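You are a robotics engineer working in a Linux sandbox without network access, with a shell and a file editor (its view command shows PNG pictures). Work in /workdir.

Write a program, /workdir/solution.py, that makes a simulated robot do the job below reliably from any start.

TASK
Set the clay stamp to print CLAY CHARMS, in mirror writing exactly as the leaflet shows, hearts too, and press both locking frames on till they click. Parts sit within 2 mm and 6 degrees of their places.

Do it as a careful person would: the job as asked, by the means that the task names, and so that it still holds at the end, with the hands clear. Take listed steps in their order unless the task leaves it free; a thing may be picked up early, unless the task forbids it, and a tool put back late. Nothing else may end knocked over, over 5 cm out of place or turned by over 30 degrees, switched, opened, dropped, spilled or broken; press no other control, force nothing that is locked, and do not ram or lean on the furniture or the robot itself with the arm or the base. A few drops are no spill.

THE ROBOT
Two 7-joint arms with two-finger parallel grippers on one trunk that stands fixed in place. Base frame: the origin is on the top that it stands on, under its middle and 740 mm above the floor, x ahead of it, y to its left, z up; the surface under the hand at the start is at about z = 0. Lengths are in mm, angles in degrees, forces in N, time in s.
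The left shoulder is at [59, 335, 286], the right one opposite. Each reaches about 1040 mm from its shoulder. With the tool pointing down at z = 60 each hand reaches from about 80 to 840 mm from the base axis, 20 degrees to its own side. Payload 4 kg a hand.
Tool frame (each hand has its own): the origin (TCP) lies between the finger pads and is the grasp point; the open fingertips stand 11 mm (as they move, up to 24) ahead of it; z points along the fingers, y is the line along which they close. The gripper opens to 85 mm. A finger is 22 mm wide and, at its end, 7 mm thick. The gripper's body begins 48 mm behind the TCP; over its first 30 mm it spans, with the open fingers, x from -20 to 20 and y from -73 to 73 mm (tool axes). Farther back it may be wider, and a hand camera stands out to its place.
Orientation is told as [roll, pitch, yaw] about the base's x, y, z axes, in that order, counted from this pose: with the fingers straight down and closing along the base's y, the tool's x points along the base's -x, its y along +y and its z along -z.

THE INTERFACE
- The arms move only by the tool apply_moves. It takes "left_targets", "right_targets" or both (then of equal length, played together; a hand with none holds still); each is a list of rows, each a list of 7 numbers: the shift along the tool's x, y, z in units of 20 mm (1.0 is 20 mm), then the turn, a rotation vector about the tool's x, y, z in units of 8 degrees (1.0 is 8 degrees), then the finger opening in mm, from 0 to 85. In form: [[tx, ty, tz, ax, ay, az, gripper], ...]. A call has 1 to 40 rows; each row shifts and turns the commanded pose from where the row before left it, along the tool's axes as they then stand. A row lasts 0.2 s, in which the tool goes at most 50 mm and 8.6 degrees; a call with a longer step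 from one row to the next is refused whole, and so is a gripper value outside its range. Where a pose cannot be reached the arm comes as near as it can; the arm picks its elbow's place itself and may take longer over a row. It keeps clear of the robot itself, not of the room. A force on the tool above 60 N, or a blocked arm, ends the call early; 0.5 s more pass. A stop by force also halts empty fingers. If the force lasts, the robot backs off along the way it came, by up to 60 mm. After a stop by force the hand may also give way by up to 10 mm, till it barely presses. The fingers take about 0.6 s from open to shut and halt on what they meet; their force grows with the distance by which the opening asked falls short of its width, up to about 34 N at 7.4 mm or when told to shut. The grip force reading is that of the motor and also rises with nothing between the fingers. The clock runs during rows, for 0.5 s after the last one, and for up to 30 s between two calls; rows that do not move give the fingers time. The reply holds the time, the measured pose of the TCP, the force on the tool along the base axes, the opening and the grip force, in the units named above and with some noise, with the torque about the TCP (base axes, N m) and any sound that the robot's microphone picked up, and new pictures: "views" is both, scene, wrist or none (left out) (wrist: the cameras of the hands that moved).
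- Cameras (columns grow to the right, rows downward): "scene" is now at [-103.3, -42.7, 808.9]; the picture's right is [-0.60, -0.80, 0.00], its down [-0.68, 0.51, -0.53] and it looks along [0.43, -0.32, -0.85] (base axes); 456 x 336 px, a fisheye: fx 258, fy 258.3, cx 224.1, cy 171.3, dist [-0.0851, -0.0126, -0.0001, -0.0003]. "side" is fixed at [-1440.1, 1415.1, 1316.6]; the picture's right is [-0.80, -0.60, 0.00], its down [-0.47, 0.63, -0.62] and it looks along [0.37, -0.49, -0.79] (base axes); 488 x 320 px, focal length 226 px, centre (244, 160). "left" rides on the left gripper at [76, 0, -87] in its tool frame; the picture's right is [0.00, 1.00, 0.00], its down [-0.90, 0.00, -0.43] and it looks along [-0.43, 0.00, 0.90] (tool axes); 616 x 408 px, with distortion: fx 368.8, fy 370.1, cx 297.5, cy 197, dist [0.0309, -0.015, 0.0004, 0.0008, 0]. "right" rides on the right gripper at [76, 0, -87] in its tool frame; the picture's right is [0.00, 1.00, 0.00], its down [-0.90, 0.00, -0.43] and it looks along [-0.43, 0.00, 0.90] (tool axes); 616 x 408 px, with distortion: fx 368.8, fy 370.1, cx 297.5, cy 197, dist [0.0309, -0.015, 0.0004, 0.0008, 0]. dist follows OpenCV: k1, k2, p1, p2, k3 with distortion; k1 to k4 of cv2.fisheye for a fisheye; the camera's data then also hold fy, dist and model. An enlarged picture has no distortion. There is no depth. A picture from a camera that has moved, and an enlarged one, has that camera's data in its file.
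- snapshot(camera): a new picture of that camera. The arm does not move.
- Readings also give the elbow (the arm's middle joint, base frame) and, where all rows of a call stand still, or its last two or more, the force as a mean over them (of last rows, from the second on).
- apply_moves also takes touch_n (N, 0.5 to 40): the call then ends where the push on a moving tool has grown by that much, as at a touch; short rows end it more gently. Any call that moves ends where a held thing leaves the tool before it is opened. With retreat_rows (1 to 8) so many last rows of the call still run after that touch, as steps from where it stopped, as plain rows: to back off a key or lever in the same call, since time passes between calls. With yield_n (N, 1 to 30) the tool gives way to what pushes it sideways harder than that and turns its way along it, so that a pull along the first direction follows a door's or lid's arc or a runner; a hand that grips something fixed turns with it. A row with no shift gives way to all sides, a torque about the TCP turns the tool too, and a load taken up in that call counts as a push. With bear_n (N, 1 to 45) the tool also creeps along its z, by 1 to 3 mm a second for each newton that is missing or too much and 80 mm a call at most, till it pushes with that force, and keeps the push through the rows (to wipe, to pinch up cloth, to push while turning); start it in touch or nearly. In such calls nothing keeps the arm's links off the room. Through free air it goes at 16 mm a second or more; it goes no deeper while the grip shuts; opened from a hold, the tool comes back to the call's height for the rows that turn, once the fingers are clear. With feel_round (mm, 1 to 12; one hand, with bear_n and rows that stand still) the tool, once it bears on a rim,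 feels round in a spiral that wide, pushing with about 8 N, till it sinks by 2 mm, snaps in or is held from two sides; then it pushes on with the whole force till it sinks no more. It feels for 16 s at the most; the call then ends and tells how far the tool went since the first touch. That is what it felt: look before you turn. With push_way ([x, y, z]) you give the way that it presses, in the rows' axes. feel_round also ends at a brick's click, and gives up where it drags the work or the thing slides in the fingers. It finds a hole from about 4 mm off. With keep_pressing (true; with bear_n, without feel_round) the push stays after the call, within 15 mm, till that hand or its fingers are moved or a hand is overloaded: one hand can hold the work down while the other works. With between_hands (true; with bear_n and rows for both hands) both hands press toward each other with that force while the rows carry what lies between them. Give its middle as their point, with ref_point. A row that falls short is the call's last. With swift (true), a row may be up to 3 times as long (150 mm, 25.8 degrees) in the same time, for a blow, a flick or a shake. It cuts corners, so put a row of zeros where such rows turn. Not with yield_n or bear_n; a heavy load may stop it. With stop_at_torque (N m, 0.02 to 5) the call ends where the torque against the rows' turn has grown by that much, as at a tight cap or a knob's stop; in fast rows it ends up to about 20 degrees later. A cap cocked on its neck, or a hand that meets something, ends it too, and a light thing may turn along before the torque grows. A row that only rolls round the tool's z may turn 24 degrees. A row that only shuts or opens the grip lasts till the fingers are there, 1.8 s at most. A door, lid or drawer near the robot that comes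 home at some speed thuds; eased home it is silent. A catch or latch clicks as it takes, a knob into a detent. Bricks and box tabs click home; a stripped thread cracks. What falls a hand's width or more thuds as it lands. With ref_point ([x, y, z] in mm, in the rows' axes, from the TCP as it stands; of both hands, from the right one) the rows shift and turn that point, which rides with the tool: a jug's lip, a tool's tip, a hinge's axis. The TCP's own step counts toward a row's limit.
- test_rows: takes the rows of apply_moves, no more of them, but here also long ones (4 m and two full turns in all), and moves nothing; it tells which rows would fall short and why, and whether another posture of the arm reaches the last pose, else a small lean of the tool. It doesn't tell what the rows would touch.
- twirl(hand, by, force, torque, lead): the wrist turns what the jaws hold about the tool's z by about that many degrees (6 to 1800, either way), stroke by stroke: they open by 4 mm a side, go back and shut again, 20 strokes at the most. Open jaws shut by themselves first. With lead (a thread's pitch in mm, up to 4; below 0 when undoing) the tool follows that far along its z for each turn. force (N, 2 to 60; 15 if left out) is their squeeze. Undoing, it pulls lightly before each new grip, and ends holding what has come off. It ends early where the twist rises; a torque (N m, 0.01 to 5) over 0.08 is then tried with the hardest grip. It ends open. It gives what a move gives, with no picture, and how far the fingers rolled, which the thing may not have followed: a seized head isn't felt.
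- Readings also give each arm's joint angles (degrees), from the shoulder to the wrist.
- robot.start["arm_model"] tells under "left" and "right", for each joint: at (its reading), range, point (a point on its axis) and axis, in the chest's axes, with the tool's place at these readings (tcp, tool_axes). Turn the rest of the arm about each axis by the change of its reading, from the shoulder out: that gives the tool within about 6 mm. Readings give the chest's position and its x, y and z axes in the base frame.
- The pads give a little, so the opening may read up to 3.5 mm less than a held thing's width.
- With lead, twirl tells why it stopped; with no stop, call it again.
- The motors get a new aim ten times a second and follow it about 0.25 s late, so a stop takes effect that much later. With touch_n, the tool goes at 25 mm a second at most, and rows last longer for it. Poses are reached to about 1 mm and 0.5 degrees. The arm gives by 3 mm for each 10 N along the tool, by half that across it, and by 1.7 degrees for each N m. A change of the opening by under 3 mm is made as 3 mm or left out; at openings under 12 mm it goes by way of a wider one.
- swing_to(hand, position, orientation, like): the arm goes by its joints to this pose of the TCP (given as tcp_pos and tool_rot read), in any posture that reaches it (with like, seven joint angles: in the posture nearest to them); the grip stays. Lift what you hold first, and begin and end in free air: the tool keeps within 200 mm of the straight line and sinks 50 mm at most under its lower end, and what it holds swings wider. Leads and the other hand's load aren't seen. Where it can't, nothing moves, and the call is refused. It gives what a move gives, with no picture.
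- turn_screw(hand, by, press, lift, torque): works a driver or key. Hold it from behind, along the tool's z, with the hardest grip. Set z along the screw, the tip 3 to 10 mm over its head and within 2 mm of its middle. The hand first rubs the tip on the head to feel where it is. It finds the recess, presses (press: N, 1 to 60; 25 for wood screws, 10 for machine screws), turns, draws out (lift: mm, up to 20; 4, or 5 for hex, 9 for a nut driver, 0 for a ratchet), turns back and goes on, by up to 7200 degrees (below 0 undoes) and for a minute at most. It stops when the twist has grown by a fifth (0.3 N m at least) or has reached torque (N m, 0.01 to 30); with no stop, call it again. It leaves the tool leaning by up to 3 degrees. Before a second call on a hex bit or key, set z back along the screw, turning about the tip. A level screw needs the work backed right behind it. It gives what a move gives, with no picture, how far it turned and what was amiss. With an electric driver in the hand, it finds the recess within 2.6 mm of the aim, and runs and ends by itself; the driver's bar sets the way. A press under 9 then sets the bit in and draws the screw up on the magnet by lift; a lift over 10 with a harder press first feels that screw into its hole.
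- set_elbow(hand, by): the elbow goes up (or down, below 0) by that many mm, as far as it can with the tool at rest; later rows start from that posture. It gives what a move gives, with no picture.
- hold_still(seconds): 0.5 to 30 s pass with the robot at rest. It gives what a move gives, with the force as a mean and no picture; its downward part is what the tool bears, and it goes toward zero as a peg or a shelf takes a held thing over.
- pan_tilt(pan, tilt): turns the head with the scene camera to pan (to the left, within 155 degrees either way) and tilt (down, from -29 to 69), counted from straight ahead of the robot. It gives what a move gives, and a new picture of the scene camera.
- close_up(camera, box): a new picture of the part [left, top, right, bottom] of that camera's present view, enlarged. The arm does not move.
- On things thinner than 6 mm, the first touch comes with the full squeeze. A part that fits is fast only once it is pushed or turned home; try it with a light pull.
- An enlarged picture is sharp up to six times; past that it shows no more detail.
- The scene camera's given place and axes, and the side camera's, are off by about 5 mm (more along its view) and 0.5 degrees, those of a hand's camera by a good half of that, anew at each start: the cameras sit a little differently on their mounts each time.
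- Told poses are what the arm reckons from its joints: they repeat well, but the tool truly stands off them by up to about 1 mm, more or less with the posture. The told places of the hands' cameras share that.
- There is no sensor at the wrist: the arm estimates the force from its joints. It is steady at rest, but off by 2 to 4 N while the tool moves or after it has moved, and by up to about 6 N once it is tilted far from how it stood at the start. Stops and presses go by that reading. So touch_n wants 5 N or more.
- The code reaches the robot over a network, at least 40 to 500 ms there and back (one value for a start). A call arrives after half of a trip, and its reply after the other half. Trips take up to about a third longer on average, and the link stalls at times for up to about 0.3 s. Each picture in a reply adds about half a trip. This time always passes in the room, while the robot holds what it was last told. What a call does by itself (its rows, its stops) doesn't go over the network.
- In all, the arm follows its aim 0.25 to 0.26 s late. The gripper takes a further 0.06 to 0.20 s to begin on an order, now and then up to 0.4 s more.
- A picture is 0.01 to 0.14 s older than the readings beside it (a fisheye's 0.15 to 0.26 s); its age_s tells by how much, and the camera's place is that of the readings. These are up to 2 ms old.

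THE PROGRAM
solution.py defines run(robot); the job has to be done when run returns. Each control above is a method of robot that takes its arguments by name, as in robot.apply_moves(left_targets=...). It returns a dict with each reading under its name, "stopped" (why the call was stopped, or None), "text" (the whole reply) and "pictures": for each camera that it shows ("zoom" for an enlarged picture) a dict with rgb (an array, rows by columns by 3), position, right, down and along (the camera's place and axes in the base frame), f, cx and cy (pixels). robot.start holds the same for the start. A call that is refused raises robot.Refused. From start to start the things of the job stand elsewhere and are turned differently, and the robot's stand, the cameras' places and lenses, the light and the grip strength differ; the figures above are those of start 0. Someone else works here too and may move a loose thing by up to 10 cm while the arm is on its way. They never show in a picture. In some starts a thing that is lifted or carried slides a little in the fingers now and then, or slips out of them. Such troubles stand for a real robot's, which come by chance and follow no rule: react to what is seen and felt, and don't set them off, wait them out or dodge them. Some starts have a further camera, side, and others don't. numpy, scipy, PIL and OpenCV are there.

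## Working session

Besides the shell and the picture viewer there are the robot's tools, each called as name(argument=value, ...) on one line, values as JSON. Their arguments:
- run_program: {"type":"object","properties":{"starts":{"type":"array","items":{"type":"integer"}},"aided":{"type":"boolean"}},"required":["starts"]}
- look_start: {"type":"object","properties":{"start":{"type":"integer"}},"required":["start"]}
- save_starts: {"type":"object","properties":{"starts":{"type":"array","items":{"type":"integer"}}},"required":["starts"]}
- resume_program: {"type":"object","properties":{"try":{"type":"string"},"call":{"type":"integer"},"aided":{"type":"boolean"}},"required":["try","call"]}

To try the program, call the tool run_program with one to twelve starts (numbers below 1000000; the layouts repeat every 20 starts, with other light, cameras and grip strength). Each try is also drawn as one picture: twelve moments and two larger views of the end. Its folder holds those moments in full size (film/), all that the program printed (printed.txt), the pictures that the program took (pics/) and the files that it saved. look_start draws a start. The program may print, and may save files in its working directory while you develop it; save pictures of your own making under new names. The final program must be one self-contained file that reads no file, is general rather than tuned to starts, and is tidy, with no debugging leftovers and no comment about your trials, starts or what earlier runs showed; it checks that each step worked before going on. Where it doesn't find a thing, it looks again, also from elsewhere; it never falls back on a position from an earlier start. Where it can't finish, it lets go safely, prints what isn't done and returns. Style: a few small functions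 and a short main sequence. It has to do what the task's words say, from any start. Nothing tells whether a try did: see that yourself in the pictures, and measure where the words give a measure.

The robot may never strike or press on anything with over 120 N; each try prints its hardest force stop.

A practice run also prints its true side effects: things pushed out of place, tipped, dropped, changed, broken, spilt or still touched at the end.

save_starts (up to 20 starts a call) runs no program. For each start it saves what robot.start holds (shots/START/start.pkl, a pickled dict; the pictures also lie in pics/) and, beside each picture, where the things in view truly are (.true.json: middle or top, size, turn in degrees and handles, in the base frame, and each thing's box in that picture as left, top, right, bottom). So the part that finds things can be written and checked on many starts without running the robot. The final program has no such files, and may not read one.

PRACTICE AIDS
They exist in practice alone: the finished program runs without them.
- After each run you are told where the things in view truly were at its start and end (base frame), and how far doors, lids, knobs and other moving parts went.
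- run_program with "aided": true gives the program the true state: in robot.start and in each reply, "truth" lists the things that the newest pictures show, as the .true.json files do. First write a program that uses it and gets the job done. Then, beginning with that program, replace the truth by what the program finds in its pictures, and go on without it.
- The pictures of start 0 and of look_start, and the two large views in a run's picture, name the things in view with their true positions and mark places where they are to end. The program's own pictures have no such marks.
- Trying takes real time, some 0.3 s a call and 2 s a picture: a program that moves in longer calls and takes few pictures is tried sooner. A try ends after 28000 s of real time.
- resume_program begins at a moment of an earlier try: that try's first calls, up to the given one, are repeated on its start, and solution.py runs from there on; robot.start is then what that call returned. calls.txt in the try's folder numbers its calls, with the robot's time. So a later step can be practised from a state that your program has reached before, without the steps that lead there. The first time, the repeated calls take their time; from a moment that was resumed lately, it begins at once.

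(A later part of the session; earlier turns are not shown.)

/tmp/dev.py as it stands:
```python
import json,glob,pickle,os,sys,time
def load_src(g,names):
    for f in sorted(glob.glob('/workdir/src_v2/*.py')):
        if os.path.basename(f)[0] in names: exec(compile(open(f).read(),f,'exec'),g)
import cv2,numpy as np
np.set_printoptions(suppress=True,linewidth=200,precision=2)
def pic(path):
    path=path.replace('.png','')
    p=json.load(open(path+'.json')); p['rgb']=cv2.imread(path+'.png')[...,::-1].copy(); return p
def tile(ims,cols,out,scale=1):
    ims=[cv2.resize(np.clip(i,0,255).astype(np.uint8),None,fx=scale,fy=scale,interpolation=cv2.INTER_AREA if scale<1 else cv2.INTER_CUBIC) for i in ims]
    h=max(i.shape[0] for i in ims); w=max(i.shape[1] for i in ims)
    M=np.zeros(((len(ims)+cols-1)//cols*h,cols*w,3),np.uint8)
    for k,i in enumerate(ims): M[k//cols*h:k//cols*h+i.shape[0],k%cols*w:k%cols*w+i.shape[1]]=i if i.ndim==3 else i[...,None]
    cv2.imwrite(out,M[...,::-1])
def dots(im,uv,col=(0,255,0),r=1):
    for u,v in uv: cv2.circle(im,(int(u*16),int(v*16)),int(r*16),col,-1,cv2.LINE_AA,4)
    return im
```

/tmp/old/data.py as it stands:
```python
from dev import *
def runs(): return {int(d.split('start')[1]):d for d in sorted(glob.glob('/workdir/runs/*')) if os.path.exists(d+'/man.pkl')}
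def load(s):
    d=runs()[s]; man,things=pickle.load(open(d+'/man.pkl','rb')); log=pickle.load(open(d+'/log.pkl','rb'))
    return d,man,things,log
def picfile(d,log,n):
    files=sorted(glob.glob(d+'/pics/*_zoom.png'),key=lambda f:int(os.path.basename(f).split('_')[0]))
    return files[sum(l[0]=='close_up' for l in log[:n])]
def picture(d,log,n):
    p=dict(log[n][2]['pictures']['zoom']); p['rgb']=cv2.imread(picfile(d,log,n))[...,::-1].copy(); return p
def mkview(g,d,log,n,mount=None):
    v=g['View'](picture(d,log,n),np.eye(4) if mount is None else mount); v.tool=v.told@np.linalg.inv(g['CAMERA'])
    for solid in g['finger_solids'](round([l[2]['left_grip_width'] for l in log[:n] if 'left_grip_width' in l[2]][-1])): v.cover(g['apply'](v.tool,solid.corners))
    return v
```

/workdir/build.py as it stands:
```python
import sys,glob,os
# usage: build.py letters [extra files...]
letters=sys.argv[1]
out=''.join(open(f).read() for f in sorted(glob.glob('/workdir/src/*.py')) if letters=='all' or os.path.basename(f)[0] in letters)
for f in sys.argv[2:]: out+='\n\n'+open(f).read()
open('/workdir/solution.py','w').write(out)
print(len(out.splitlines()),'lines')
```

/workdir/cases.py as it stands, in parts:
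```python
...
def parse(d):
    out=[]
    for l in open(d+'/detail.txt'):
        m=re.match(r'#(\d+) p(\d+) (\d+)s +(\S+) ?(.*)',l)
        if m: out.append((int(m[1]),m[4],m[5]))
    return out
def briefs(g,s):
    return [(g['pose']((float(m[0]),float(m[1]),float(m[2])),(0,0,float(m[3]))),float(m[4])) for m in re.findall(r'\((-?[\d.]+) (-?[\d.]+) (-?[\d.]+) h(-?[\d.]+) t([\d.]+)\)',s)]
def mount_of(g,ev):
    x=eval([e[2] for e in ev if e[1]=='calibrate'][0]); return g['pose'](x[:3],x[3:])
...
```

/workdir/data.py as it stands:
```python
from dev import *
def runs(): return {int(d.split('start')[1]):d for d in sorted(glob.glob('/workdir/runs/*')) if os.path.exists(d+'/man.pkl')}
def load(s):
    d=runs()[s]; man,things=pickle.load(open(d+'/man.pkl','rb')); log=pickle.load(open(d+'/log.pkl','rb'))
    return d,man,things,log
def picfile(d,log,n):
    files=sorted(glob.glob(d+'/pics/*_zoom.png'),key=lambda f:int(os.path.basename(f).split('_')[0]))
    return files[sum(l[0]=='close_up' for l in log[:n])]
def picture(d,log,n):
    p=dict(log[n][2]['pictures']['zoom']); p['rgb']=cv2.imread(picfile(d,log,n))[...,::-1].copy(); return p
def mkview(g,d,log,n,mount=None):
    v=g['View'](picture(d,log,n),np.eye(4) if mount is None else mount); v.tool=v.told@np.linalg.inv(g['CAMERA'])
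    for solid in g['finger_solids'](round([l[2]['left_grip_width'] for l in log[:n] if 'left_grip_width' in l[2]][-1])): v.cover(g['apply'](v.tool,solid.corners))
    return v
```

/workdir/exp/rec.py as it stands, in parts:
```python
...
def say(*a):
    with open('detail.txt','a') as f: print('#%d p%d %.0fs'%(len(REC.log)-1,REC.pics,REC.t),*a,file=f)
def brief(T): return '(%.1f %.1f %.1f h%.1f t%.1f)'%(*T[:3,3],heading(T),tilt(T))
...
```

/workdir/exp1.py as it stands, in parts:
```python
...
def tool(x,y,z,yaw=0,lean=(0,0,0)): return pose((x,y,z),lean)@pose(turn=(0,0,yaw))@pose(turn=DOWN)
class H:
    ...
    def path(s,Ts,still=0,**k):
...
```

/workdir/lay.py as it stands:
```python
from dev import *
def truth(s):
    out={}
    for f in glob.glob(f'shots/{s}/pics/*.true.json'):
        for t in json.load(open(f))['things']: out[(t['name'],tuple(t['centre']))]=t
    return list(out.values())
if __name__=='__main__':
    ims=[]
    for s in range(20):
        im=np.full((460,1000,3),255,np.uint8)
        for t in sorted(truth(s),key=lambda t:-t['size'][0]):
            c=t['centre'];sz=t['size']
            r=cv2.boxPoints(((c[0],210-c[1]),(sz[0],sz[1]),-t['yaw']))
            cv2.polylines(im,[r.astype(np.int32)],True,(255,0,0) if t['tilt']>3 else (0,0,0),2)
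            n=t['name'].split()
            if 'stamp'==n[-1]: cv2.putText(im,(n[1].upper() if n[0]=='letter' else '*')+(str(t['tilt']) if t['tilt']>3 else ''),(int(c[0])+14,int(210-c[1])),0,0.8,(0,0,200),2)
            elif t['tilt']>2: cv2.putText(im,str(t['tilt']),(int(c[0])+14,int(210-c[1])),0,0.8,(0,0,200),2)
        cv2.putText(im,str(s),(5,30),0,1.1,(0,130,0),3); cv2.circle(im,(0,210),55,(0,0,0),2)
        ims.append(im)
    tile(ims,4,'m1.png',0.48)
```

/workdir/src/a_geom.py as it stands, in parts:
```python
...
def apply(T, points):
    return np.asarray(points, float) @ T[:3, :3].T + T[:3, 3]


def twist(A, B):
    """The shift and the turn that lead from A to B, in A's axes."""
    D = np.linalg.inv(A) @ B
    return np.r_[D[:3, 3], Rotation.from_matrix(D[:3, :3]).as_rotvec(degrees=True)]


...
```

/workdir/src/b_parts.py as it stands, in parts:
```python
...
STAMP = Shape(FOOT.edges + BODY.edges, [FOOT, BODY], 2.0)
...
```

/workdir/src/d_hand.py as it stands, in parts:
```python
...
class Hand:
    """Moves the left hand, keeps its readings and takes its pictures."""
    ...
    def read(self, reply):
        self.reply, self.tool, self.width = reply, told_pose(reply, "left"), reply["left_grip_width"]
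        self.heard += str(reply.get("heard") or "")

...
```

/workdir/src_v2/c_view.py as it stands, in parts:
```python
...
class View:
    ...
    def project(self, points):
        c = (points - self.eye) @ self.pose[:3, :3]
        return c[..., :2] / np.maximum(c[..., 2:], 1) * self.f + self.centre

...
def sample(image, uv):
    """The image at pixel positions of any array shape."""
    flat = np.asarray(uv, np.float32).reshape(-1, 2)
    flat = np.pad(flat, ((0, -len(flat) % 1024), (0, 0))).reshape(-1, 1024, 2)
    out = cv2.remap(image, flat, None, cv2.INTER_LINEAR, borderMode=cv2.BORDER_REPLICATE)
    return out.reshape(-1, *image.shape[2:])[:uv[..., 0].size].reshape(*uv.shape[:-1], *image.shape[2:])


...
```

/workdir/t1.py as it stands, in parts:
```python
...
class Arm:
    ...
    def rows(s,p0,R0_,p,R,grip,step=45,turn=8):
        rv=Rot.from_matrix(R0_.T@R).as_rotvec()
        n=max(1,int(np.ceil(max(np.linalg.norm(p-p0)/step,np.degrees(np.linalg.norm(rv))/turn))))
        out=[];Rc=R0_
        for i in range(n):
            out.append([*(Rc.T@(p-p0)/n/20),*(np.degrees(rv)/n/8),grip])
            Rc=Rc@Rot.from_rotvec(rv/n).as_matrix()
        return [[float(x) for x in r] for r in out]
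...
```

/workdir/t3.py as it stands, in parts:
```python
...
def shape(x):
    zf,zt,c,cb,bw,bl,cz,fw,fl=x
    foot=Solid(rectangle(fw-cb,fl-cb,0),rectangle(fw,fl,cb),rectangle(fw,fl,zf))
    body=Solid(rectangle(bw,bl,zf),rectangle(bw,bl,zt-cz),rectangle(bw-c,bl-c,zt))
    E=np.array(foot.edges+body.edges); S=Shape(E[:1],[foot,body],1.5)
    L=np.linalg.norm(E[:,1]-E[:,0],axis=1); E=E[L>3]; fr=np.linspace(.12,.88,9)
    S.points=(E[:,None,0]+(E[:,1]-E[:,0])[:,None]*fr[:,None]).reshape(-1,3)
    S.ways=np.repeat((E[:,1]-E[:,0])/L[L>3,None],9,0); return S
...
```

```bash
cd /workdir && cat > exp/drop2.py <<'E'
# practice only: lets go of loads over the plate
DROPS={'STAMP':[4,0.4],'FRAME':[1,0.6]}
DROP={'rows':None,'rng':None}
_take2=take
def take(hand,shape,thing,plan):
    if DROP['rng'] is None: DROP['rng']=np.random.default_rng(int(abs(np.sum(hand.mount))*1e6)%99991)
    r=_take2(hand,shape,thing,plan); d=DROPS['STAMP' if shape is STAMP else 'FRAME']; DROP['rows']=None
    if r and d[0]>0 and plan.grasp.width>12 and np.hypot(thing[0,3]-470,thing[1,3]+40)>95 and DROP['rng'].random()<d[1]: DROP['rows']=int(DROP['rng'].integers(0,8)); DROP['d']=d
    return r
_follow=Hand.follow
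def follow(self,path,still=0,**o):
    if self.load and DROP['rows'] is not None and not o and path and self.opening==0:
        for k,T in enumerate(path):
            p=(T@np.linalg.inv(self.load.grasp))[:2,3]
            if abs(p[0]-470)<115 and abs(p[1]+40)<65:
                DROP['rows']-=1
                if DROP['rows']<0:
                    DROP['rows']=None; DROP['d'][0]-=1; rows=[]
                    for i,T in enumerate(path[:k+1]+[path[k]]*4):
                        rows.append([*(twist(self.aim,T)/(20,20,20,8,8,8)).tolist(),0.0 if i<k-1 else self.load.width+25.0]); self.aim=T
                    self.read(self.robot.apply_moves(left_targets=rows,views='none')); self.aim=self.tool
                    say('DROPPED at',brief(self.tool@np.linalg.inv(self.load.grasp)))
                    self.reply=dict(self.reply,stopped='test drop'); return False
    return _follow(self,path,still,**o)
Hand.follow=follow
E
python build.py all exp/rec.py exp/drop2.py && python -c "import solution"
```

```text
1514 lines
```

run_program(starts=[81,83,85,87,90,92,94,97])

```text
start 81: the program ran to its end; ended at 1749 s after 895 calls; force stops 0; side effects: none; picture: runs/023_start81/film.png
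truly, at the start (base frame, mm): steel stamp plate middle [471.0, -43.0, 22.0], turned -180.0 degrees; heart stamp middle [692.0, 4.0, 23.0], turned 23.0 degrees; letter c stamp middle [350.0, 78.0, 23.0], turned -133.0 degrees; letter l stamp middle [293.0, 133.0, 18.0], turned -21.0 degrees; letter y stamp middle [739.0, -32.0, 23.0], turned -160.0 degrees; heart stamp middle [145.0, 52.0, 23.0], turned 145.0 degrees; letter c stamp middle [212.0, -147.0, 23.0], turned 115.0 degrees; letter h stamp middle [749.0, 17.0, 23.0], turned -159.0 degrees; letter a stamp middle [595.0, -92.0, 23.0], turned -36.0 degrees; letter r stamp middle [262.0, 74.0, 23.0], turned 92.0 degrees; letter m stamp middle [590.0, -23.0, 23.0], turned -9.0 degrees; letter s stamp middle [280.0, -163.0, 23.0], turned 111.0 degrees; locking frame middle [437.0, -177.0, 14.0], turned 165.0 degrees; locking frame middle [470.0, 67.0, 14.0], turned -180.0 degrees; stamp ware board middle [471.0, -33.0, 5.0], turned -180.0 degrees; letter t stamp middle [251.0, -104.0, 23.0], turned -6.0 degrees
truly, at the end (base frame, mm): steel stamp plate middle [472.0, -43.0, 22.0], turned -180.0 degrees; heart stamp middle [414.0, -69.0, 31.0], turned -180.0 degrees; letter c stamp middle [437.0, -69.0, 31.0], turned -180.0 degrees; letter y stamp middle [507.0, -69.0, 31.0], turned -180.0 degrees; letter c stamp middle [413.0, -18.0, 31.0], turned -179.0 degrees; letter h stamp middle [437.0, -17.0, 31.0], turned -180.0 degrees; letter a stamp middle [460.0, -17.0, 31.0], turned -180.0 degrees; letter r stamp middle [483.0, -17.0, 31.0], turned -180.0 degrees; letter m stamp middle [507.0, -17.0, 31.0], turned -180.0 degrees; locking frame middle [472.0, -69.0, 32.0], turned -180.0 degrees; locking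 frame middle [472.0, -17.0, 32.0], turned -180.0 degrees; stamp ware board middle [471.0, -33.0, 5.0], turned -180.0 degrees; letter t stamp middle [251.0, -104.0, 23.0], turned -6.0 degrees
Looking again: test drop
Looking again: test drop
Looking again: the grip missed
Looking again: test drop
Looking again: test drop
Looking again: test drop
Looking again: stopped in row 11 (left hand): the held thing left the tool; the commanded pose is now the measured one
Looking again: the grip missed
Looking again: stopped in row 4 (left hand): the held thing left the tool; the commanded pose is now the measured one
calls 896 pics 280 sim 1749 real 3161

start 83: the program ran to its end; ended at 1669 s after 784 calls; force stops 0; side effects: none; picture: runs/023_start83/film.png
truly, at the start (base frame, mm): steel stamp plate middle [520.0, -40.0, 22.0], turned -180.0 degrees; letter c stamp middle [241.0, -74.0, 23.0], turned 136.0 degrees; letter l stamp middle [200.0, 22.0, 23.0], turned -52.0 degrees; letter a stamp middle [638.0, -7.0, 23.0], turned -67.0 degrees; letter y stamp middle [659.0, -164.0, 23.0], turned -80.0 degrees; heart stamp middle [339.0, -89.0, 23.0], turned 148.0 degrees; letter c stamp middle [160.0, 73.0, 23.0], turned 39.0 degrees; letter h stamp middle [894.0, 37.0, 23.0], turned 87.0 degrees; letter a stamp middle [695.0, -88.0, 23.0], turned 75.0 degrees; letter r stamp middle [350.0, -37.0, 23.0], turned 75.0 degrees; letter m stamp middle [712.0, 61.0, 23.0], turned 38.0 degrees; letter s stamp middle [465.0, 119.0, 23.0], turned -25.0 degrees; locking frame middle [462.0, -155.0, 14.0], turned 8.0 degrees; locking frame middle [520.0, 70.0, 14.0], turned -180.0 degrees; letter t stamp middle [300.0, -100.0, 23.0], turned -6.0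 degrees; stamp ware board middle [520.0, -30.0, 5.0], turned 180.0 degrees
truly, at the end (base frame, mm): steel stamp plate middle [521.0, -41.0, 22.0], turned -180.0 degrees; letter c stamp middle [462.0, -15.0, 31.0], turned -180.0 degrees; letter a stamp middle [533.0, -67.0, 31.0], turned -180.0 degrees; letter y stamp middle [556.0, -67.0, 31.0], turned 180.0 degrees; letter h stamp middle [486.0, -15.0, 31.0], turned -180.0 degrees; letter a stamp middle [510.0, -15.0, 31.0], turned -179.0 degrees; letter r stamp middle [533.0, -15.0, 31.0], turned -180.0 degrees; letter m stamp middle [556.0, -15.0, 31.0], turned -180.0 degrees; letter s stamp middle [580.0, -15.0, 31.0], turned 0.0 degrees; locking frame middle [521.0, -67.0, 32.0], turned 0.0 degrees; locking frame middle [521.0, -15.0, 32.0], turned -180.0 degrees; stamp ware board middle [520.0, -30.0, 5.0], turned -180.0 degrees; letter e stamp middle [740.0, -100.0, 23.0], turned 171.0 degrees; letter t stamp middle [300.0, -100.0, 23.0], turned -6.0 degrees
Looking again: test drop
Looking again: test drop
Looking again: test drop
Looking again: test drop
Looking again: the grip missed
Looking again: the grip missed
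Looking again: test drop
Looking again: stopped in row 2 (left hand): the held thing left the tool; the commanded pose is now the measured one
Looking again: stopped in row 4 (left hand): the held thing left the tool; the commanded pose is now the measured one
calls 785 pics 269 sim 1669 real 3060

start 85: the program ran to its end; ended at 1367 s after 742 calls; force stops 0; side effects: none; picture: runs/023_start85/film.png
truly, at the start (base frame, mm): steel stamp plate middle [473.0, -36.0, 22.0], turned -179.0 degrees; heart stamp middle [678.0, 15.0, 23.0], turned 124.0 degrees; letter c stamp middle [297.0, -157.0, 23.0], turned 60.0 degrees; letter l stamp middle [184.0, 42.0, 23.0], turned -104.0 degrees; letter y stamp middle [811.0, -89.0, 23.0], turned 45.0 degrees; heart stamp middle [188.0, -27.0, 23.0], turned 148.0 degrees; letter c stamp middle [184.0, -122.0, 23.0], turned 70.0 degrees; letter h stamp middle [814.0, 50.0, 23.0], turned 27.0 degrees; letter a stamp middle [660.0, -44.0, 23.0], turned -38.0 degrees; letter r stamp middle [451.0, 122.0, 23.0], turned -128.0 degrees; letter m stamp middle [676.0, 74.0, 23.0], turned 140.0 degrees; letter s stamp middle [279.0, 116.0, 23.0], turned 22.0 degrees; locking frame middle [440.0, -185.0, 13.0], turned 53.0 degrees; locking frame middle [471.0, 74.0, 14.0], turned -179.0 degrees; letter t stamp middle [255.0, -101.0, 23.0], turned -5.0 degrees; stamp ware board middle [473.0, -26.0, 5.0], turned -179.0 degrees
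truly, at the end (base frame, mm): steel stamp plate middle [474.0, -36.0, 22.0], turned -179.0 degrees; heart stamp middle [534.0, -61.0, 31.0], turned -179.0 degrees; letter c stamp middle [415.0, -12.0, 31.0], turned -179.0 degrees; letter h stamp middle [438.0, -11.0, 31.0], turned 1.0 degrees; letter a stamp middle [462.0, -11.0, 31.0], turned -179.0 degrees; letter r stamp middle [485.0, -10.0, 31.0], turned -179.0 degrees; letter m stamp middle [509.0, -9.0, 31.0], turned -179.0 degrees; locking frame middle [475.0, -62.0, 32.0], turned 1.0 degrees; locking frame middle [474.0, -10.0, 32.0], turned -179.0 degrees; stamp ware board middle [473.0, -26.0, 5.0], turned -179.0 degrees; letter e stamp middle [695.0, -91.0, 23.0], turned 172.0 degrees; letter t stamp middle [255.0, -101.0, 23.0], turned -5.0 degrees
Looking again: test drop
Looking again: a stamp is not where it was
Looking again: test drop
Looking again: test drop
Looking again: test drop
Looking again: test drop
calls 743 pics 229 sim 1367 real 2586

start 87: the program ran to its end; ended at 1474 s after 405 calls; force stops 0; side effects: none; picture: runs/023_start87/film.png
truly, at the start (base frame, mm): steel stamp plate middle [470.0, -40.0, 22.0], turned -180.0 degrees; heart stamp middle [611.0, -45.0, 23.0], turned -32.0 degrees; letter c stamp middle [358.0, 135.0, 18.0], turned -166.0 degrees; letter l stamp middle [351.0, -44.0, 23.0], turned -165.0 degrees; letter a stamp middle [691.0, 36.0, 23.0], turned -164.0 degrees; letter y stamp middle [626.0, -171.0, 23.0], turned -57.0 degrees; heart stamp middle [141.0, -85.0, 23.0], turned -113.0 degrees; letter c stamp middle [192.0, -38.0, 23.0], turned -65.0 degrees; letter h stamp middle [790.0, 31.0, 23.0], turned 60.0 degrees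; letter a stamp middle [652.0, -66.0, 23.0], turned 18.0 degrees; letter r stamp middle [261.0, 42.0, 23.0], turned 157.0 degrees; letter m stamp middle [690.0, -12.0, 23.0], turned -132.0 degrees; letter s stamp middle [241.0, -43.0, 23.0], turned -39.0 degrees; locking frame middle [470.0, -145.0, 14.0], turned -180.0 degrees; locking frame middle [470.0, 70.0, 14.0], turned -180.0 degrees; letter t stamp middle [250.0, -100.0, 23.0], turned -6.0 degrees
truly, at the end (base frame, mm): steel stamp plate middle [470.0, -40.0, 22.0], turned -180.0 degrees; heart stamp middle [529.0, -66.0, 31.0], turned -180.0 degrees; letter c stamp middle [467.0, 180.0, 14.0], turned 179.0 degrees; letter l stamp middle [351.0, -44.0, 23.0], turned -165.0 degrees; letter a stamp middle [459.0, -65.0, 35.0], turned -16.0 degrees; letter y stamp middle [505.0, -66.0, 31.0], turned -179.0 degrees; heart stamp middle [141.0, -85.0, 23.0], turned -113.0 degrees; letter c stamp middle [192.0, -38.0, 23.0], turned -65.0 degrees; letter h stamp middle [790.0, 31.0, 23.0], turned 60.0 degrees; letter a stamp middle [676.0, -26.0, 20.0], turned 63.0 degrees; letter r stamp middle [261.0, 42.0, 23.0], turned 157.0 degrees; letter m stamp middle [692.0, -11.0, 23.0], turned -128.0 degrees; letter s stamp middle [241.0, -43.0, 23.0], turned -39.0 degrees; locking frame middle [470.0, -145.0, 14.0], turned -180.0 degrees; locking frame middle [470.0, 70.0, 14.0], turned -180.0 degrees; stamp ware board middle [470.0, -30.0, 5.0], turned -180.0 degrees
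Looking again: test drop
Looking again: test drop
Looking again: a part can't be reached
Looking again: a part can't be reached
Looking again: a part can't be reached
Looking again: a part can't be reached
Looking again: a part can't be reached
Looking again: a part can't be reached
Looking again: a part can't be reached
Looking again: a part can't be reached
Looking again: a part can't be reached
Looking again: a part can't be reached
Looking again: a part can't be reached
Not done: the stamp A in row 1, pocket 3
Not done: the stamp L in row 1, pocket 4
Not done: the stamp C in row 1, pocket 5
Not done: the stamp * in row 1, pocket 6
Not done: the stamp S in row 2, pocket 1
Not done: the stamp M in row 2, pocket 2
Not done: the stamp R in row 2, pocket 3
Not done: the stamp A in row 2, pocket 4
Not done: the stamp H in row 2, pocket 5
Not done: the stamp C in row 2, pocket 6
Not done: the frame of row 1
Not done: the frame of row 2
calls 406 pics 170 sim 1473 real 2878

start 90: the program ran to its end; ended at 1533 s after 753 calls; force stops 0; side effects: none; picture: runs/023_start90/film.png
truly, at the start (base frame, mm): steel stamp plate middle [470.0, -40.0, 22.0], turned -180.0 degrees; heart stamp middle [687.0, -2.0, 23.0], turned 80.0 degrees; letter c stamp middle [199.0, -133.0, 23.0], turned -17.0 degrees; letter l stamp middle [344.0, 55.0, 23.0], turned -78.0 degrees; letter a stamp middle [657.0, 41.0, 23.0], turned -2.0 degrees; letter y stamp middle [793.0, -146.0, 23.0], turned -135.0 degrees; letter c stamp middle [154.0, 16.0, 23.0], turned -39.0 degrees; letter h stamp middle [733.0, 30.0, 23.0], turned -137.0 degrees; letter a stamp middle [590.0, -71.0, 23.0], turned 90.0 degrees; letter r stamp middle [177.0, -89.0, 23.0], turned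 -137.0 degrees; letter m stamp middle [613.0, -115.0, 23.0], turned -165.0 degrees; letter s stamp middle [236.0, 16.0, 23.0], turned 115.0 degrees; locking frame middle [482.0, -157.0, 14.0], turned -13.0 degrees; locking frame middle [470.0, 70.0, 14.0], turned -180.0 degrees; stamp ware board middle [470.0, -30.0, 5.0], turned -180.0 degrees; letter e stamp middle [690.0, -100.0, 23.0], turned 171.0 degrees
truly, at the end (base frame, mm): steel stamp plate middle [471.0, -40.0, 22.0], turned 180.0 degrees; heart stamp middle [530.0, -66.0, 31.0], turned 179.0 degrees; letter c stamp middle [412.0, -14.0, 31.0], turned 180.0 degrees; letter l stamp middle [460.0, -66.0, 31.0], turned 180.0 degrees; letter a stamp middle [459.0, -14.0, 31.0], turned -179.0 degrees; letter h stamp middle [436.0, -14.0, 31.0], turned 0.0 degrees; letter a stamp middle [483.0, -66.0, 31.0], turned 180.0 degrees; letter r stamp middle [483.0, -15.0, 31.0], turned 180.0 degrees; letter m stamp middle [507.0, -14.0, 31.0], turned 180.0 degrees; locking frame middle [471.0, -66.0, 32.0], turned 0.0 degrees; locking frame middle [471.0, -14.0, 32.0], turned -180.0 degrees; stamp ware board middle [470.0, -30.0, 5.0], turned -180.0 degrees; letter t stamp middle [250.0, -100.0, 23.0], turned -6.0 degrees
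Looking again: test drop
Looking again: the grip missed
Looking again: test drop
Looking again: test drop
Looking again: test drop
Looking again: stopped in row 6 (left hand): the held thing left the tool; the commanded pose is now the measured one
Looking again: stopped in row 7 (left hand): the held thing left the tool; the commanded pose is now the measured one
Looking again: test drop
calls 754 pics 247 sim 1533 real 2927

start 92: the program ran to its end; ended at 1435 s after 520 calls; force stops 0; side effects: none; picture: runs/023_start92/film.png
truly, at the start (base frame, mm): steel stamp plate middle [470.0, -40.0, 22.0], turned -180.0 degrees; heart stamp middle [677.0, -43.0, 23.0], turned -158.0 degrees; letter c stamp middle [193.0, -115.0, 23.0], turned 171.0 degrees; letter l stamp middle [135.0, 60.0, 23.0], turned 51.0 degrees; letter a stamp middle [618.0, -7.0, 23.0], turned 36.0 degrees; letter y stamp middle [831.0, -32.0, 23.0], turned 124.0 degrees; heart stamp middle [296.0, 104.0, 23.0], turned -79.0 degrees; letter c stamp middle [274.0, 59.0, 23.0], turned -40.0 degrees; letter h stamp middle [823.0, 103.0, 23.0], turned 169.0 degrees; letter a stamp middle [625.0, -53.0, 23.0], turned -159.0 degrees; letter r stamp middle [556.0, -213.0, 10.0], turned -162.0 degrees; letter m stamp middle [649.0, 55.0, 23.0], turned -155.0 degrees; letter s stamp middle [104.0, -19.0, 23.0], turned -12.0 degrees; locking frame middle [470.0, -145.0, 14.0], turned -180.0 degrees; locking frame middle [470.0, 70.0, 14.0], turned -180.0 degrees; stamp ware board middle [470.0, -30.0, 5.0], turned -180.0 degrees
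truly, at the end (base frame, mm): steel stamp plate middle [471.0, -40.0, 22.0], turned -180.0 degrees; letter c stamp middle [193.0, -115.0, 23.0], turned 171.0 degrees; letter l stamp middle [346.0, -19.0, 23.0], turned -129.0 degrees; letter a stamp middle [311.0, -1.0, 19.0], turned 135.0 degrees; letter y stamp middle [506.0, -66.0, 31.0], turned -180.0 degrees; letter c stamp middle [274.0, 59.0, 23.0], turned -40.0 degrees; letter h stamp middle [823.0, 103.0, 23.0], turned 169.0 degrees; letter a stamp middle [483.0, -67.0, 31.0], turned -180.0 degrees; letter r stamp middle [328.0, -103.0, 23.0], turned -150.0 degrees; letter m stamp middle [649.0, 55.0, 23.0], turned -155.0 degrees; letter s stamp middle [104.0, -19.0, 23.0], turned -12.0 degrees; locking frame middle [470.0, -145.0, 14.0], turned -180.0 degrees; locking frame middle [470.0, 70.0, 14.0], turned -180.0 degrees; letter t stamp middle [250.0, -100.0, 23.0], turned -6.0 degrees; stamp ware board middle [470.0, -30.0, 5.0], turned -180.0 degrees; letter e stamp middle [690.0, -100.0, 23.0], turned 171.0 degrees
Looking again: test drop
Looking again: test drop
Looking again: test drop
Looking again: test drop
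Looking again: the fingers met something on the way down
Looking again: the fingers met something on the way down
Looking again: the fingers met something on the way down
Looking again: the fingers met something on the way down
Looking again: the fingers met something on the way down
Looking again: the fingers met something on the way down
Looking again: the fingers met something on the way down
Looking again: the fingers met something on the way down
Looking again: a stamp is not where it was
Not done: the stamp L in row 1, pocket 4
Not done: the stamp C in row 1, pocket 5
Not done: the stamp * in row 1, pocket 6
Not done: the stamp S in row 2, pocket 1
Not done: the stamp M in row 2, pocket 2
Not done: the stamp R in row 2, pocket 3
Not done: the stamp A in row 2, pocket 4
Not done: the stamp H in row 2, pocket 5
Not done: the stamp C in row 2, pocket 6
Not done: the frame of row 1
Not done: the frame of row 2
calls 521 pics 172 sim 1435 real 2863

start 94: the program ran to its end; ended at 1411 s after 731 calls; force stops 0; side effects: none; picture: runs/023_start94/film.png
truly, at the start (base frame, mm): steel stamp plate middle [495.0, -49.0, 22.0], turned 10.0 degrees; heart stamp middle [670.0, 51.0, 23.0], turned 4.0 degrees; letter c stamp middle [361.0, -10.0, 23.0], turned -4.0 degrees; letter l stamp middle [160.0, -92.0, 23.0], turned 0.0 degrees; letter a stamp middle [639.0, -125.0, 23.0], turned -105.0 degrees; letter y stamp middle [794.0, -156.0, 23.0], turned -158.0 degrees; heart stamp middle [383.0, 151.0, 12.0], turned 13.0 degrees; letter c stamp middle [210.0, -12.0, 23.0], turned -53.0 degrees; letter h stamp middle [839.0, 60.0, 23.0], turned -153.0 degrees; letter a stamp middle [687.0, -55.0, 23.0], turned 52.0 degrees; letter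 r stamp middle [434.0, 117.0, 23.0], turned -176.0 degrees; letter m stamp middle [602.0, 69.0, 23.0], turned -10.0 degrees; letter s stamp middle [142.0, -16.0, 23.0], turned 139.0 degrees; locking frame middle [470.0, -145.0, 14.0], turned -180.0 degrees; locking frame middle [470.0, 70.0, 14.0], turned -180.0 degrees; stamp ware board middle [470.0, -30.0, 5.0], turned -180.0 degrees
truly, at the end (base frame, mm): steel stamp plate middle [496.0, -49.0, 22.0], turned 11.0 degrees; heart stamp middle [558.0, -64.0, 31.0], turned -170.0 degrees; letter c stamp middle [466.0, -81.0, 31.0], turned -169.0 degrees; letter a stamp middle [512.0, -73.0, 31.0], turned -170.0 degrees; heart stamp middle [443.0, -86.0, 31.0], turned -170.0 degrees; letter c stamp middle [433.0, -35.0, 31.0], turned -170.0 degrees; letter h stamp middle [456.0, -30.0, 31.0], turned -169.0 degrees; letter a stamp middle [480.0, -26.0, 31.0], turned -169.0 degrees; letter r stamp middle [503.0, -22.0, 31.0], turned -170.0 degrees; letter m stamp middle [526.0, -17.0, 31.0], turned -170.0 degrees; locking frame middle [500.0, -75.0, 32.0], turned -169.0 degrees; locking frame middle [491.0, -24.0, 32.0], turned -169.0 degrees; stamp ware board middle [470.0, -30.0, 5.0], turned -180.0 degrees; letter e stamp middle [690.0, -100.0, 23.0], turned 171.0 degrees; letter t stamp middle [250.0, -100.0, 23.0], turned -6.0 degrees
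Looking again: test drop
Looking again: test drop
Looking again: test drop
Looking again: the grip missed
Looking again: test drop
Looking again: a stamp doesn't sit in its pocket
Looking again: test drop
calls 732 pics 228 sim 1411 real 2613

start 97: the program ran to its end; ended at 1841 s after 829 calls; force stops 0; side effects: none; picture: runs/023_start97/film.png
truly, at the start (base frame, mm): steel stamp plate middle [470.0, -40.0, 22.0], turned -180.0 degrees; heart stamp middle [652.0, -21.0, 23.0], turned 113.0 degrees; letter c stamp middle [194.0, -83.0, 23.0], turned -97.0 degrees; letter l stamp middle [125.0, -77.0, 23.0], turned -128.0 degrees; letter a stamp middle [611.0, -50.0, 23.0], turned -14.0 degrees; letter y stamp middle [731.0, -171.0, 23.0], turned -71.0 degrees; heart stamp middle [324.0, 142.0, 10.0], turned -25.0 degrees; letter h stamp middle [834.0, 30.0, 23.0], turned -152.0 degrees; letter a stamp middle [625.0, -100.0, 23.0], turned -173.0 degrees; letter r stamp middle [310.0, -205.0, 11.0], turned 23.0 degrees; letter m stamp middle [626.0, 54.0, 23.0], turned -40.0 degrees; letter s stamp middle [125.0, 117.0, 23.0], turned -102.0 degrees; locking frame middle [470.0, -145.0, 14.0], turned -180.0 degrees; locking frame middle [470.0, 70.0, 14.0], turned -180.0 degrees; stamp ware board middle [470.0, -30.0, 5.0], turned -180.0 degrees; letter t stamp middle [250.0, -100.0, 23.0], turned -6.0 degrees
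truly, at the end (base frame, mm): steel stamp plate middle [470.0, -41.0, 22.0], turned -180.0 degrees; heart stamp middle [411.0, -67.0, 31.0], turned -180.0 degrees; letter c stamp middle [411.0, -14.0, 31.0], turned 180.0 degrees; letter a stamp middle [458.0, -15.0, 31.0], turned -180.0 degrees; letter h stamp middle [435.0, -15.0, 31.0], turned -180.0 degrees; letter a stamp middle [482.0, -66.0, 31.0], turned 180.0 degrees; letter r stamp middle [482.0, -15.0, 31.0], turned 180.0 degrees; letter m stamp middle [505.0, -15.0, 31.0], turned -180.0 degrees; locking frame middle [470.0, -67.0, 32.0], turned -180.0 degrees; locking frame middle [470.0, -15.0, 32.0], turned -180.0 degrees; stamp ware board middle [470.0, -30.0, 5.0], turned -180.0 degrees; letter t stamp middle [250.0, -100.0, 23.0], turned -6.0 degrees; letter e stamp middle [690.0, -100.0, 23.0], turned 171.0 degrees
truly, parts that move: door lever turns from 0 (shut) to 40 (open) degrees: -0 at the start, -0 to -0 on the way, -0 at the end
Looking again: test drop
Looking again: test drop
Looking again: test drop
Looking again: test drop
Looking again: a stamp is not where it was
Looking again: test drop
Looking again: stopped in row 3 (left hand): the held thing left the tool; the commanded pose is now the measured one
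calls 830 pics 246 sim 1841 real 3185
```

look_start(start=14)

```text
t: 0.0
left_tcp_pos: [424.2, 178.9, 330.6]
left_tool_rot: [0.1, 0.0, 0.0]
left_ft_force: [0.0, 0.0, 0.0]
left_wrist_torque: [0.0, 0.0, 0.0]
left_grip_width: 85.2
left_gripper_force: 0.1
left_joint angles: [2.8, 13.4, -25.2, 88.2, 5.8, 79.7, 151.6]
left_elbow: [155.0, 331.1, 696.0]
right_tcp_pos: [421.4, -185.3, 264.6]
right_tool_rot: [0.0, 0.0, -0.1]
right_ft_force: [0.0, 0.0, 0.0]
right_wrist_torque: [0.0, 0.0, 0.0]
right_grip_width: 85.2
right_gripper_force: 0.0
right_joint angles: [-4.8, 16.8, -34.3, 98.1, 10.1, 68.2, 147.8]
right_elbow: [176.9, -346.1, 690.0]
chest position: [-0.1, -0.1, 285.8]
chest axes: [[1.0, 0.0, 0.0], [0.0, 1.0, 0.0], [0.0, 0.0, 1.0]]
head pan, tilt: [-32.6, 46.2]
pictures: runs/024_start14/pics/000_scene.png, runs/024_start14/pics/000_right.png, runs/024_start14/pics/000_left.png, runs/024_start14/pics/000_side.png
```

```bash
cd /workdir && grep -v "stopped: stopped\|fit_plate" runs/023_start87/detail.txt | awk '/DROPPED/{c++} c>=2' | cut -c1-200 | head -30; echo; grep -v "fit_plate" runs/023_start92/detail.txt | awk '/DROPPED/{c++} c>=4' | cut -c1-200 | head -40
```

```text
#142 p53 399s DROPPED at (481.2 -65.8 58.4 h-179.9 t0.0)
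#142 p53 399s TROUBLE in fit_on_plate test drop
#155 p58 426s examine 1 (None, '(469.2 -58.1 51.6 h79.9 t121.0)') q0.94
#158 p59 439s examine 1 (None, '(662.8 -20.9 23.6 h154.7 t100.7)') q0.78
#158 p59 439s survey plate (468.7 -39.5 9.1 h-179.8 t0.0) stamps T(249,-99) C(191,-36) *(140,-84) S(240,-42) R(260,43) L(351,-43) None(359,129) E(690,-100) H(789,32) M(689,-12) None(469,-58) None(663,
#158 p59 439s plan_stamp (0, 2) None direct=False cost 2.3 open 40 lean 38 -> (335.4 -109.0 19.0 h30.0 t90.0)
#164 p61 463s examine 2 (None, '(468.5 -57.5 41.6 h80.0 t121.1)') q0.94
#164 p61 463s TROUBLE in plan_stamp a part can't be reached
#176 p66 506s examine 1 (None, '(469.6 -56.5 51.6 h79.6 t121.0)') q0.93
#177 p67 506s examine 1 None q0.42
#179 p68 528s examine 1 None q0.54
#179 p68 528s survey plate (469.0 -39.8 9.0 h-179.8 t0.0) stamps T(249,-99) C(191,-36) *(140,-84) S(240,-42) R(260,43) L(351,-43) None(359,129) E(690,-100) H(789,32) M(689,-12) None(663,-21) None(470,
#179 p68 528s plan_stamp (0, 2) None direct=False cost 2.3 open 40 lean 38 -> (335.4 -109.0 19.0 h30.0 t90.0)
#184 p70 549s examine 2 (None, '(468.5 -57.7 41.6 h79.9 t121.3)') q0.94
#184 p70 549s TROUBLE in plan_stamp a part can't be reached
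#195 p75 581s examine 1 None q0.44
#196 p76 581s examine 1 None q0.44
#198 p77 610s examine 1 (None, '(464.1 -56.2 42.9 h50.4 t96.5)') q0.57
#201 p78 625s examine 1 None q0.43
#202 p79 625s examine 1 None q0.42
#203 p80 625s examine 1 None q0.52
#204 p81 625s examine 1 None q0.40
#205 p82 625s examine 1 None q0.55
#206 p83 625s examine 1 None q0.40
#206 p83 625s survey plate (469.7 -39.4 9.0 h-179.9 t0.0) stamps T(249,-99) C(191,-36) *(140,-84) S(240,-42) R(260,43) L(351,-43) None(359,129) E(690,-100) H(789,32) M(689,-12) None(663,-21) None(464,
#206 p83 625s plan_stamp (0, 2) None direct=False cost 1.3 open 31 lean 27 -> (340.4 -114.0 19.0 h30.0 t90.0)
#211 p85 687s examine 2 (None, '(468.0 -58.3 41.5 h79.0 t120.9)') q0.93
#211 p85 687s TROUBLE in plan_stamp a part can't be reached
#224 p90 731s examine 1 (None, '(469.3 -58.2 51.5 h79.9 t120.9)') q0.94
#224 p90 731s survey plate (468.9 -39.5 9.0 h-179.7 t0.0) stamps T(249,-99) C(191,-36) *(140,-84) S(240,-42) R(260,43) L(351,-43) None(359,129) E(690,-100) H(789,32) M(689,-12) None(663,-21) None(469,

#248 p72 563s DROPPED at (377.7 -48.3 79.9 h-137.3 t0.5)
#248 p72 563s TROUBLE in look_at_plate test drop
#260 p77 580s examine 1 None q0.42
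#261 p78 580s examine 1 None q0.42
#266 p79 612s examine 1 None q0.39
#267 p80 612s examine 1 None q0.54
#268 p81 612s examine 1 None q0.50
#269 p82 612s examine 1 None q0.46
#270 p83 612s examine 1 None q0.50
#270 p83 612s survey plate (470.8 -39.3 9.0 h-180.0 t0.0) stamps C(193,-113) T(250,-99) C(275,60) S(105,-17) H(823,103) E(690,-100) M(649,55) None(595,-86) None(301,9) frames ['(466.8 70.4 9.0 h0.2 t1
#270 p83 612s plan_stamp (0, 3) None direct=False cost 2.6 open 31 lean 19 -> (322.3 -6.6 11.3 h-150.0 t15.0)
#275 p85 662s examine 2 (None, '(300.5 7.4 19.3 h140.2 t90.7)') q0.90
#275 p85 662s plan_stamp (0, 3) None direct=False cost 2.5 open 31 lean 21 -> (322.3 -6.6 11.3 h-150.0 t15.0)
#277 p85 674s    stopped: stopped in row 6 (left hand): the force on the tool changed by as much as was asked; the c [0.2, 0.6, 3.6]
#277 p85 674s TROUBLE in take the fingers met something on the way down
#290 p90 690s examine 1 None q0.24
#292 p91 708s examine 1 (None, '(300.9 8.7 19.1 h140.7 t90.2)') q0.83
#295 p92 720s examine 1 (None, '(551.4 -199.3 10.1 h110.7 t90.1)') q0.88
#295 p92 720s survey plate (470.8 -39.7 9.0 h-179.9 t0.0) stamps C(193,-113) T(250,-99) C(275,60) S(105,-17) H(823,103) E(690,-100) M(649,55) None(595,-86) None(301,9) None(551,-199) frames ['(474.0 7
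#295 p92 720s plan_stamp (0, 3) None direct=False cost 2.6 open 31 lean 20 -> (322.3 -6.6 11.3 h-150.0 t15.0)
#300 p94 735s examine 2 (None, '(300.4 7.5 19.3 h140.2 t90.5)') q0.89
#300 p94 735s plan_stamp (0, 3) None direct=False cost 2.5 open 31 lean 21 -> (322.3 -6.6 11.3 h-150.0 t15.0)
#302 p94 747s    stopped: stopped in row 6 (left hand): the force on the tool changed by as much as was asked; the c [0.2, -0.9, 2.9]
#302 p94 747s TROUBLE in take the fingers met something on the way down
#314 p99 764s examine 1 None q0.26
#316 p100 782s examine 1 (None, '(300.4 8.9 21.0 h141.0 t94.5)') q0.83
#319 p101 795s examine 1 None q0.45
#319 p101 795s survey plate (470.7 -39.7 9.0 h180.0 t0.0) stamps C(193,-113) T(250,-99) C(275,60) S(105,-17) H(823,103) E(690,-100) M(649,55) None(595,-86) None(551,-199) None(300,9) frames ['(466.5 7
#319 p101 795s plan_stamp (0, 3) None direct=False cost 0.8 open 31 lean 10 -> (314.6 -106.0 19.0 h-150.0 t90.0)
#324 p103 812s examine 2 (None, '(550.8 -199.8 10.1 h110.9 t90.0)') q0.88
#324 p103 812s plan_stamp (0, 3) None direct=False cost 0.6 open 31 lean 10 -> (314.6 -111.0 19.0 h-150.0 t90.0)
#328 p103 828s take True width 18.8 force [1.0, -1.6, -1.9]
#335 p103 845s lower True off [ 0.4 -0.   0.1  0.1 -0.  -0. ] force [-0.7, 0.0, 1.5]
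#338 p103 849s plan_stamp (0, 3) None direct=False cost 2.9 open 31 lean 20 -> (327.7 -103.4 11.3 h30.0 t15.0)
#345 p105 863s examine 2 (None, '(315.9 -110.1 19.1 h-149.8 t90.2)') q0.96
#345 p105 863s plan_stamp (0, 3) None direct=False cost 2.6 open 31 lean 20 -> (327.7 -103.4 11.3 h30.0 t15.0)
#349 p105 881s take True width 18.8 force [0.0, -0.5, -1.1]
#356 p105 899s lower True off [-0.5 -0.4  1.   0.1 -0.1 -0.1] force [1.0, -1.4, 2.9]
#359 p105 902s plan_stamp (0, 3) None direct=False cost 0.1 open 31 lean 0 -> (325.0 -100.0 9.0 h30.0 t0.0)
#364 p107 908s examine 2 ('R', '(327.0 -103.4 9.0 h-150.0 t0.0)') q0.89
```

View /workdir/runs/024_start14/pics/000_scene.png

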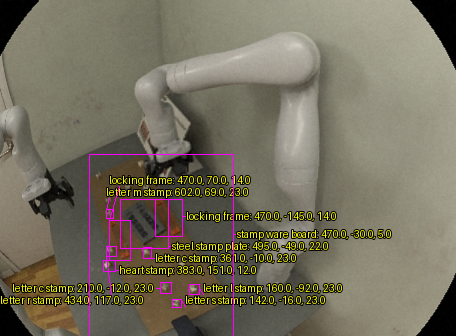

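```bash
cd /workdir && ls runs/024_start14 runs/024_start14/pics; ls shots | head -30; python - <<'E'
import json,glob
for s in (0,14):
    for f in sorted(glob.glob(f'/workdir/shots/{s}/pics/*.true.json'))[:4]:
        t=json.load(open(f))
        t=t if isinstance(t,list) else t.get('things',t)
        for x in t:
            if 'plate' in x['name'] or 'place' in json.dumps(x): print(s,f[-20:],x)
E
```

```text
runs/024_start14:
pics

runs/024_start14/pics:
000_left.json
000_left.png
000_right.json
000_right.png
000_scene.json
000_scene.png
000_side.json
000_side.png
0
1
10
11
12
13
14
15
16
17
18
19
2
3
4
5
6
7
8
9
0 s/000_left.true.json {'name': 'steel stamp plate', 'centre': [470.0, -40.0, 22.0], 'size': [180.0, 104.0, 26.0], 'yaw': -180.0, 'tilt': 0, 'foot_top_z': [9.0, 35.0], 'box': [28, 54, 169, 220]}
0 /000_right.true.json {'name': 'steel stamp plate', 'centre': [470.0, -40.0, 22.0], 'size': [180.0, 104.0, 26.0], 'yaw': -180.0, 'tilt': 0, 'foot_top_z': [9.0, 35.0], 'box': [378, 59, 524, 240]}
0 /000_scene.true.json {'name': 'steel stamp plate', 'centre': [470.0, -40.0, 22.0], 'size': [180.0, 104.0, 26.0], 'yaw': -180.0, 'tilt': 0, 'foot_top_z': [9.0, 35.0], 'box': [113, 155, 155, 206]}
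0 s/000_side.true.json {'name': 'steel stamp plate', 'centre': [470.0, -40.0, 22.0], 'size': [180.0, 104.0, 26.0], 'yaw': -180.0, 'tilt': 0, 'foot_top_z': [9.0, 35.0], 'box': [174, 62, 192, 72]}
14 s/000_left.true.json {'name': 'steel stamp plate', 'centre': [495.0, -49.0, 22.0], 'size': [180.0, 104.0, 26.0], 'yaw': 10.0, 'tilt': 0, 'foot_top_z': [9.0, 35.0], 'box': [13, 71, 172, 240]}
14 /000_right.true.json {'name': 'steel stamp plate', 'centre': [495.0, -49.0, 22.0], 'size': [180.0, 104.0, 26.0], 'yaw': 10.0, 'tilt': 0, 'foot_top_z': [9.0, 35.0], 'box': [372, 83, 500, 275]}
14 /000_scene.true.json {'name': 'steel stamp plate', 'centre': [495.0, -49.0, 22.0], 'size': [180.0, 104.0, 26.0], 'yaw': 10.0, 'tilt': 0, 'foot_top_z': [9.0, 35.0], 'box': [120, 199, 168, 248]}
14 s/000_side.true.json {'name': 'steel stamp plate', 'centre': [495.0, -49.0, 22.0], 'size': [180.0, 104.0, 26.0], 'yaw': 10.0, 'tilt': 0, 'foot_top_z': [9.0, 35.0], 'box': [196, 61, 210, 71]}
```

```bash
cd /workdir && cat > t48.py <<'E'
from lay import *
from cases import *
load_src(globals(),'abcdefgh')
print([(s,[(t['yaw']) for t in truth(s) if 'plate' in t['name']]) for s in range(20)])
ims=[]
for d in ('runs/023_start94','runs/023_start90'):
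    log=pickle.load(open(d+'/log.pkl','rb')); ev=parse(d); mount=mount_of(globals(),ev)
    plate=briefs(globals(),[e[2] for e in ev if e[1]=='survey'][0])[0][0]
    idx=[i for i in range(len(log)) if log[i][0]=='close_up']
    for i in (idx[4],idx[6]):
        v=mkview(globals(),d,log,i,mount)
        g=np.mgrid[-65:65:0.25,105:-105:-0.25].transpose(1,2,0)[...,::-1]
        P=apply(plate,np.dstack([g,np.full(g.shape[:2],18)]))
        ims.append(sample(v.rgb,v.project(P))*1.4)
tile(ims,2,'o.png',0.9)
E
python t48.py 2>&1 | grep -v -i warn; ls pics | head; ls runs | head -30
```

```text
[(0, [-180.0]), (1, [-180.0]), (2, [-180.0]), (3, [-180.0]), (4, [180.0]), (5, [-179.0]), (6, [-180.0]), (7, [-180.0]), (8, [-6.0]), (9, [-180.0]), (10, [-180.0]), (11, [-180.0]), (12, [-180.0]), (13, [-180.0]), (14, [10.0]), (15, [180.0]), (16, [-179.0]), (17, [180.0]), (18, [-6.0]), (19, [-180.0])]
002_start1
003_start0
004_start0
005_start0
006_start0
007_start7
007_start9
008_start0
008_start1
008_start12
008_start13
008_start14
008_start15
008_start17
008_start18
008_start19
008_start2
008_start5
009_start8
010_start0
010_start17
010_start19
011_start0
012_start19
013_start17
014_start17
015_start17
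016_start17
017_start0
017_start1
```

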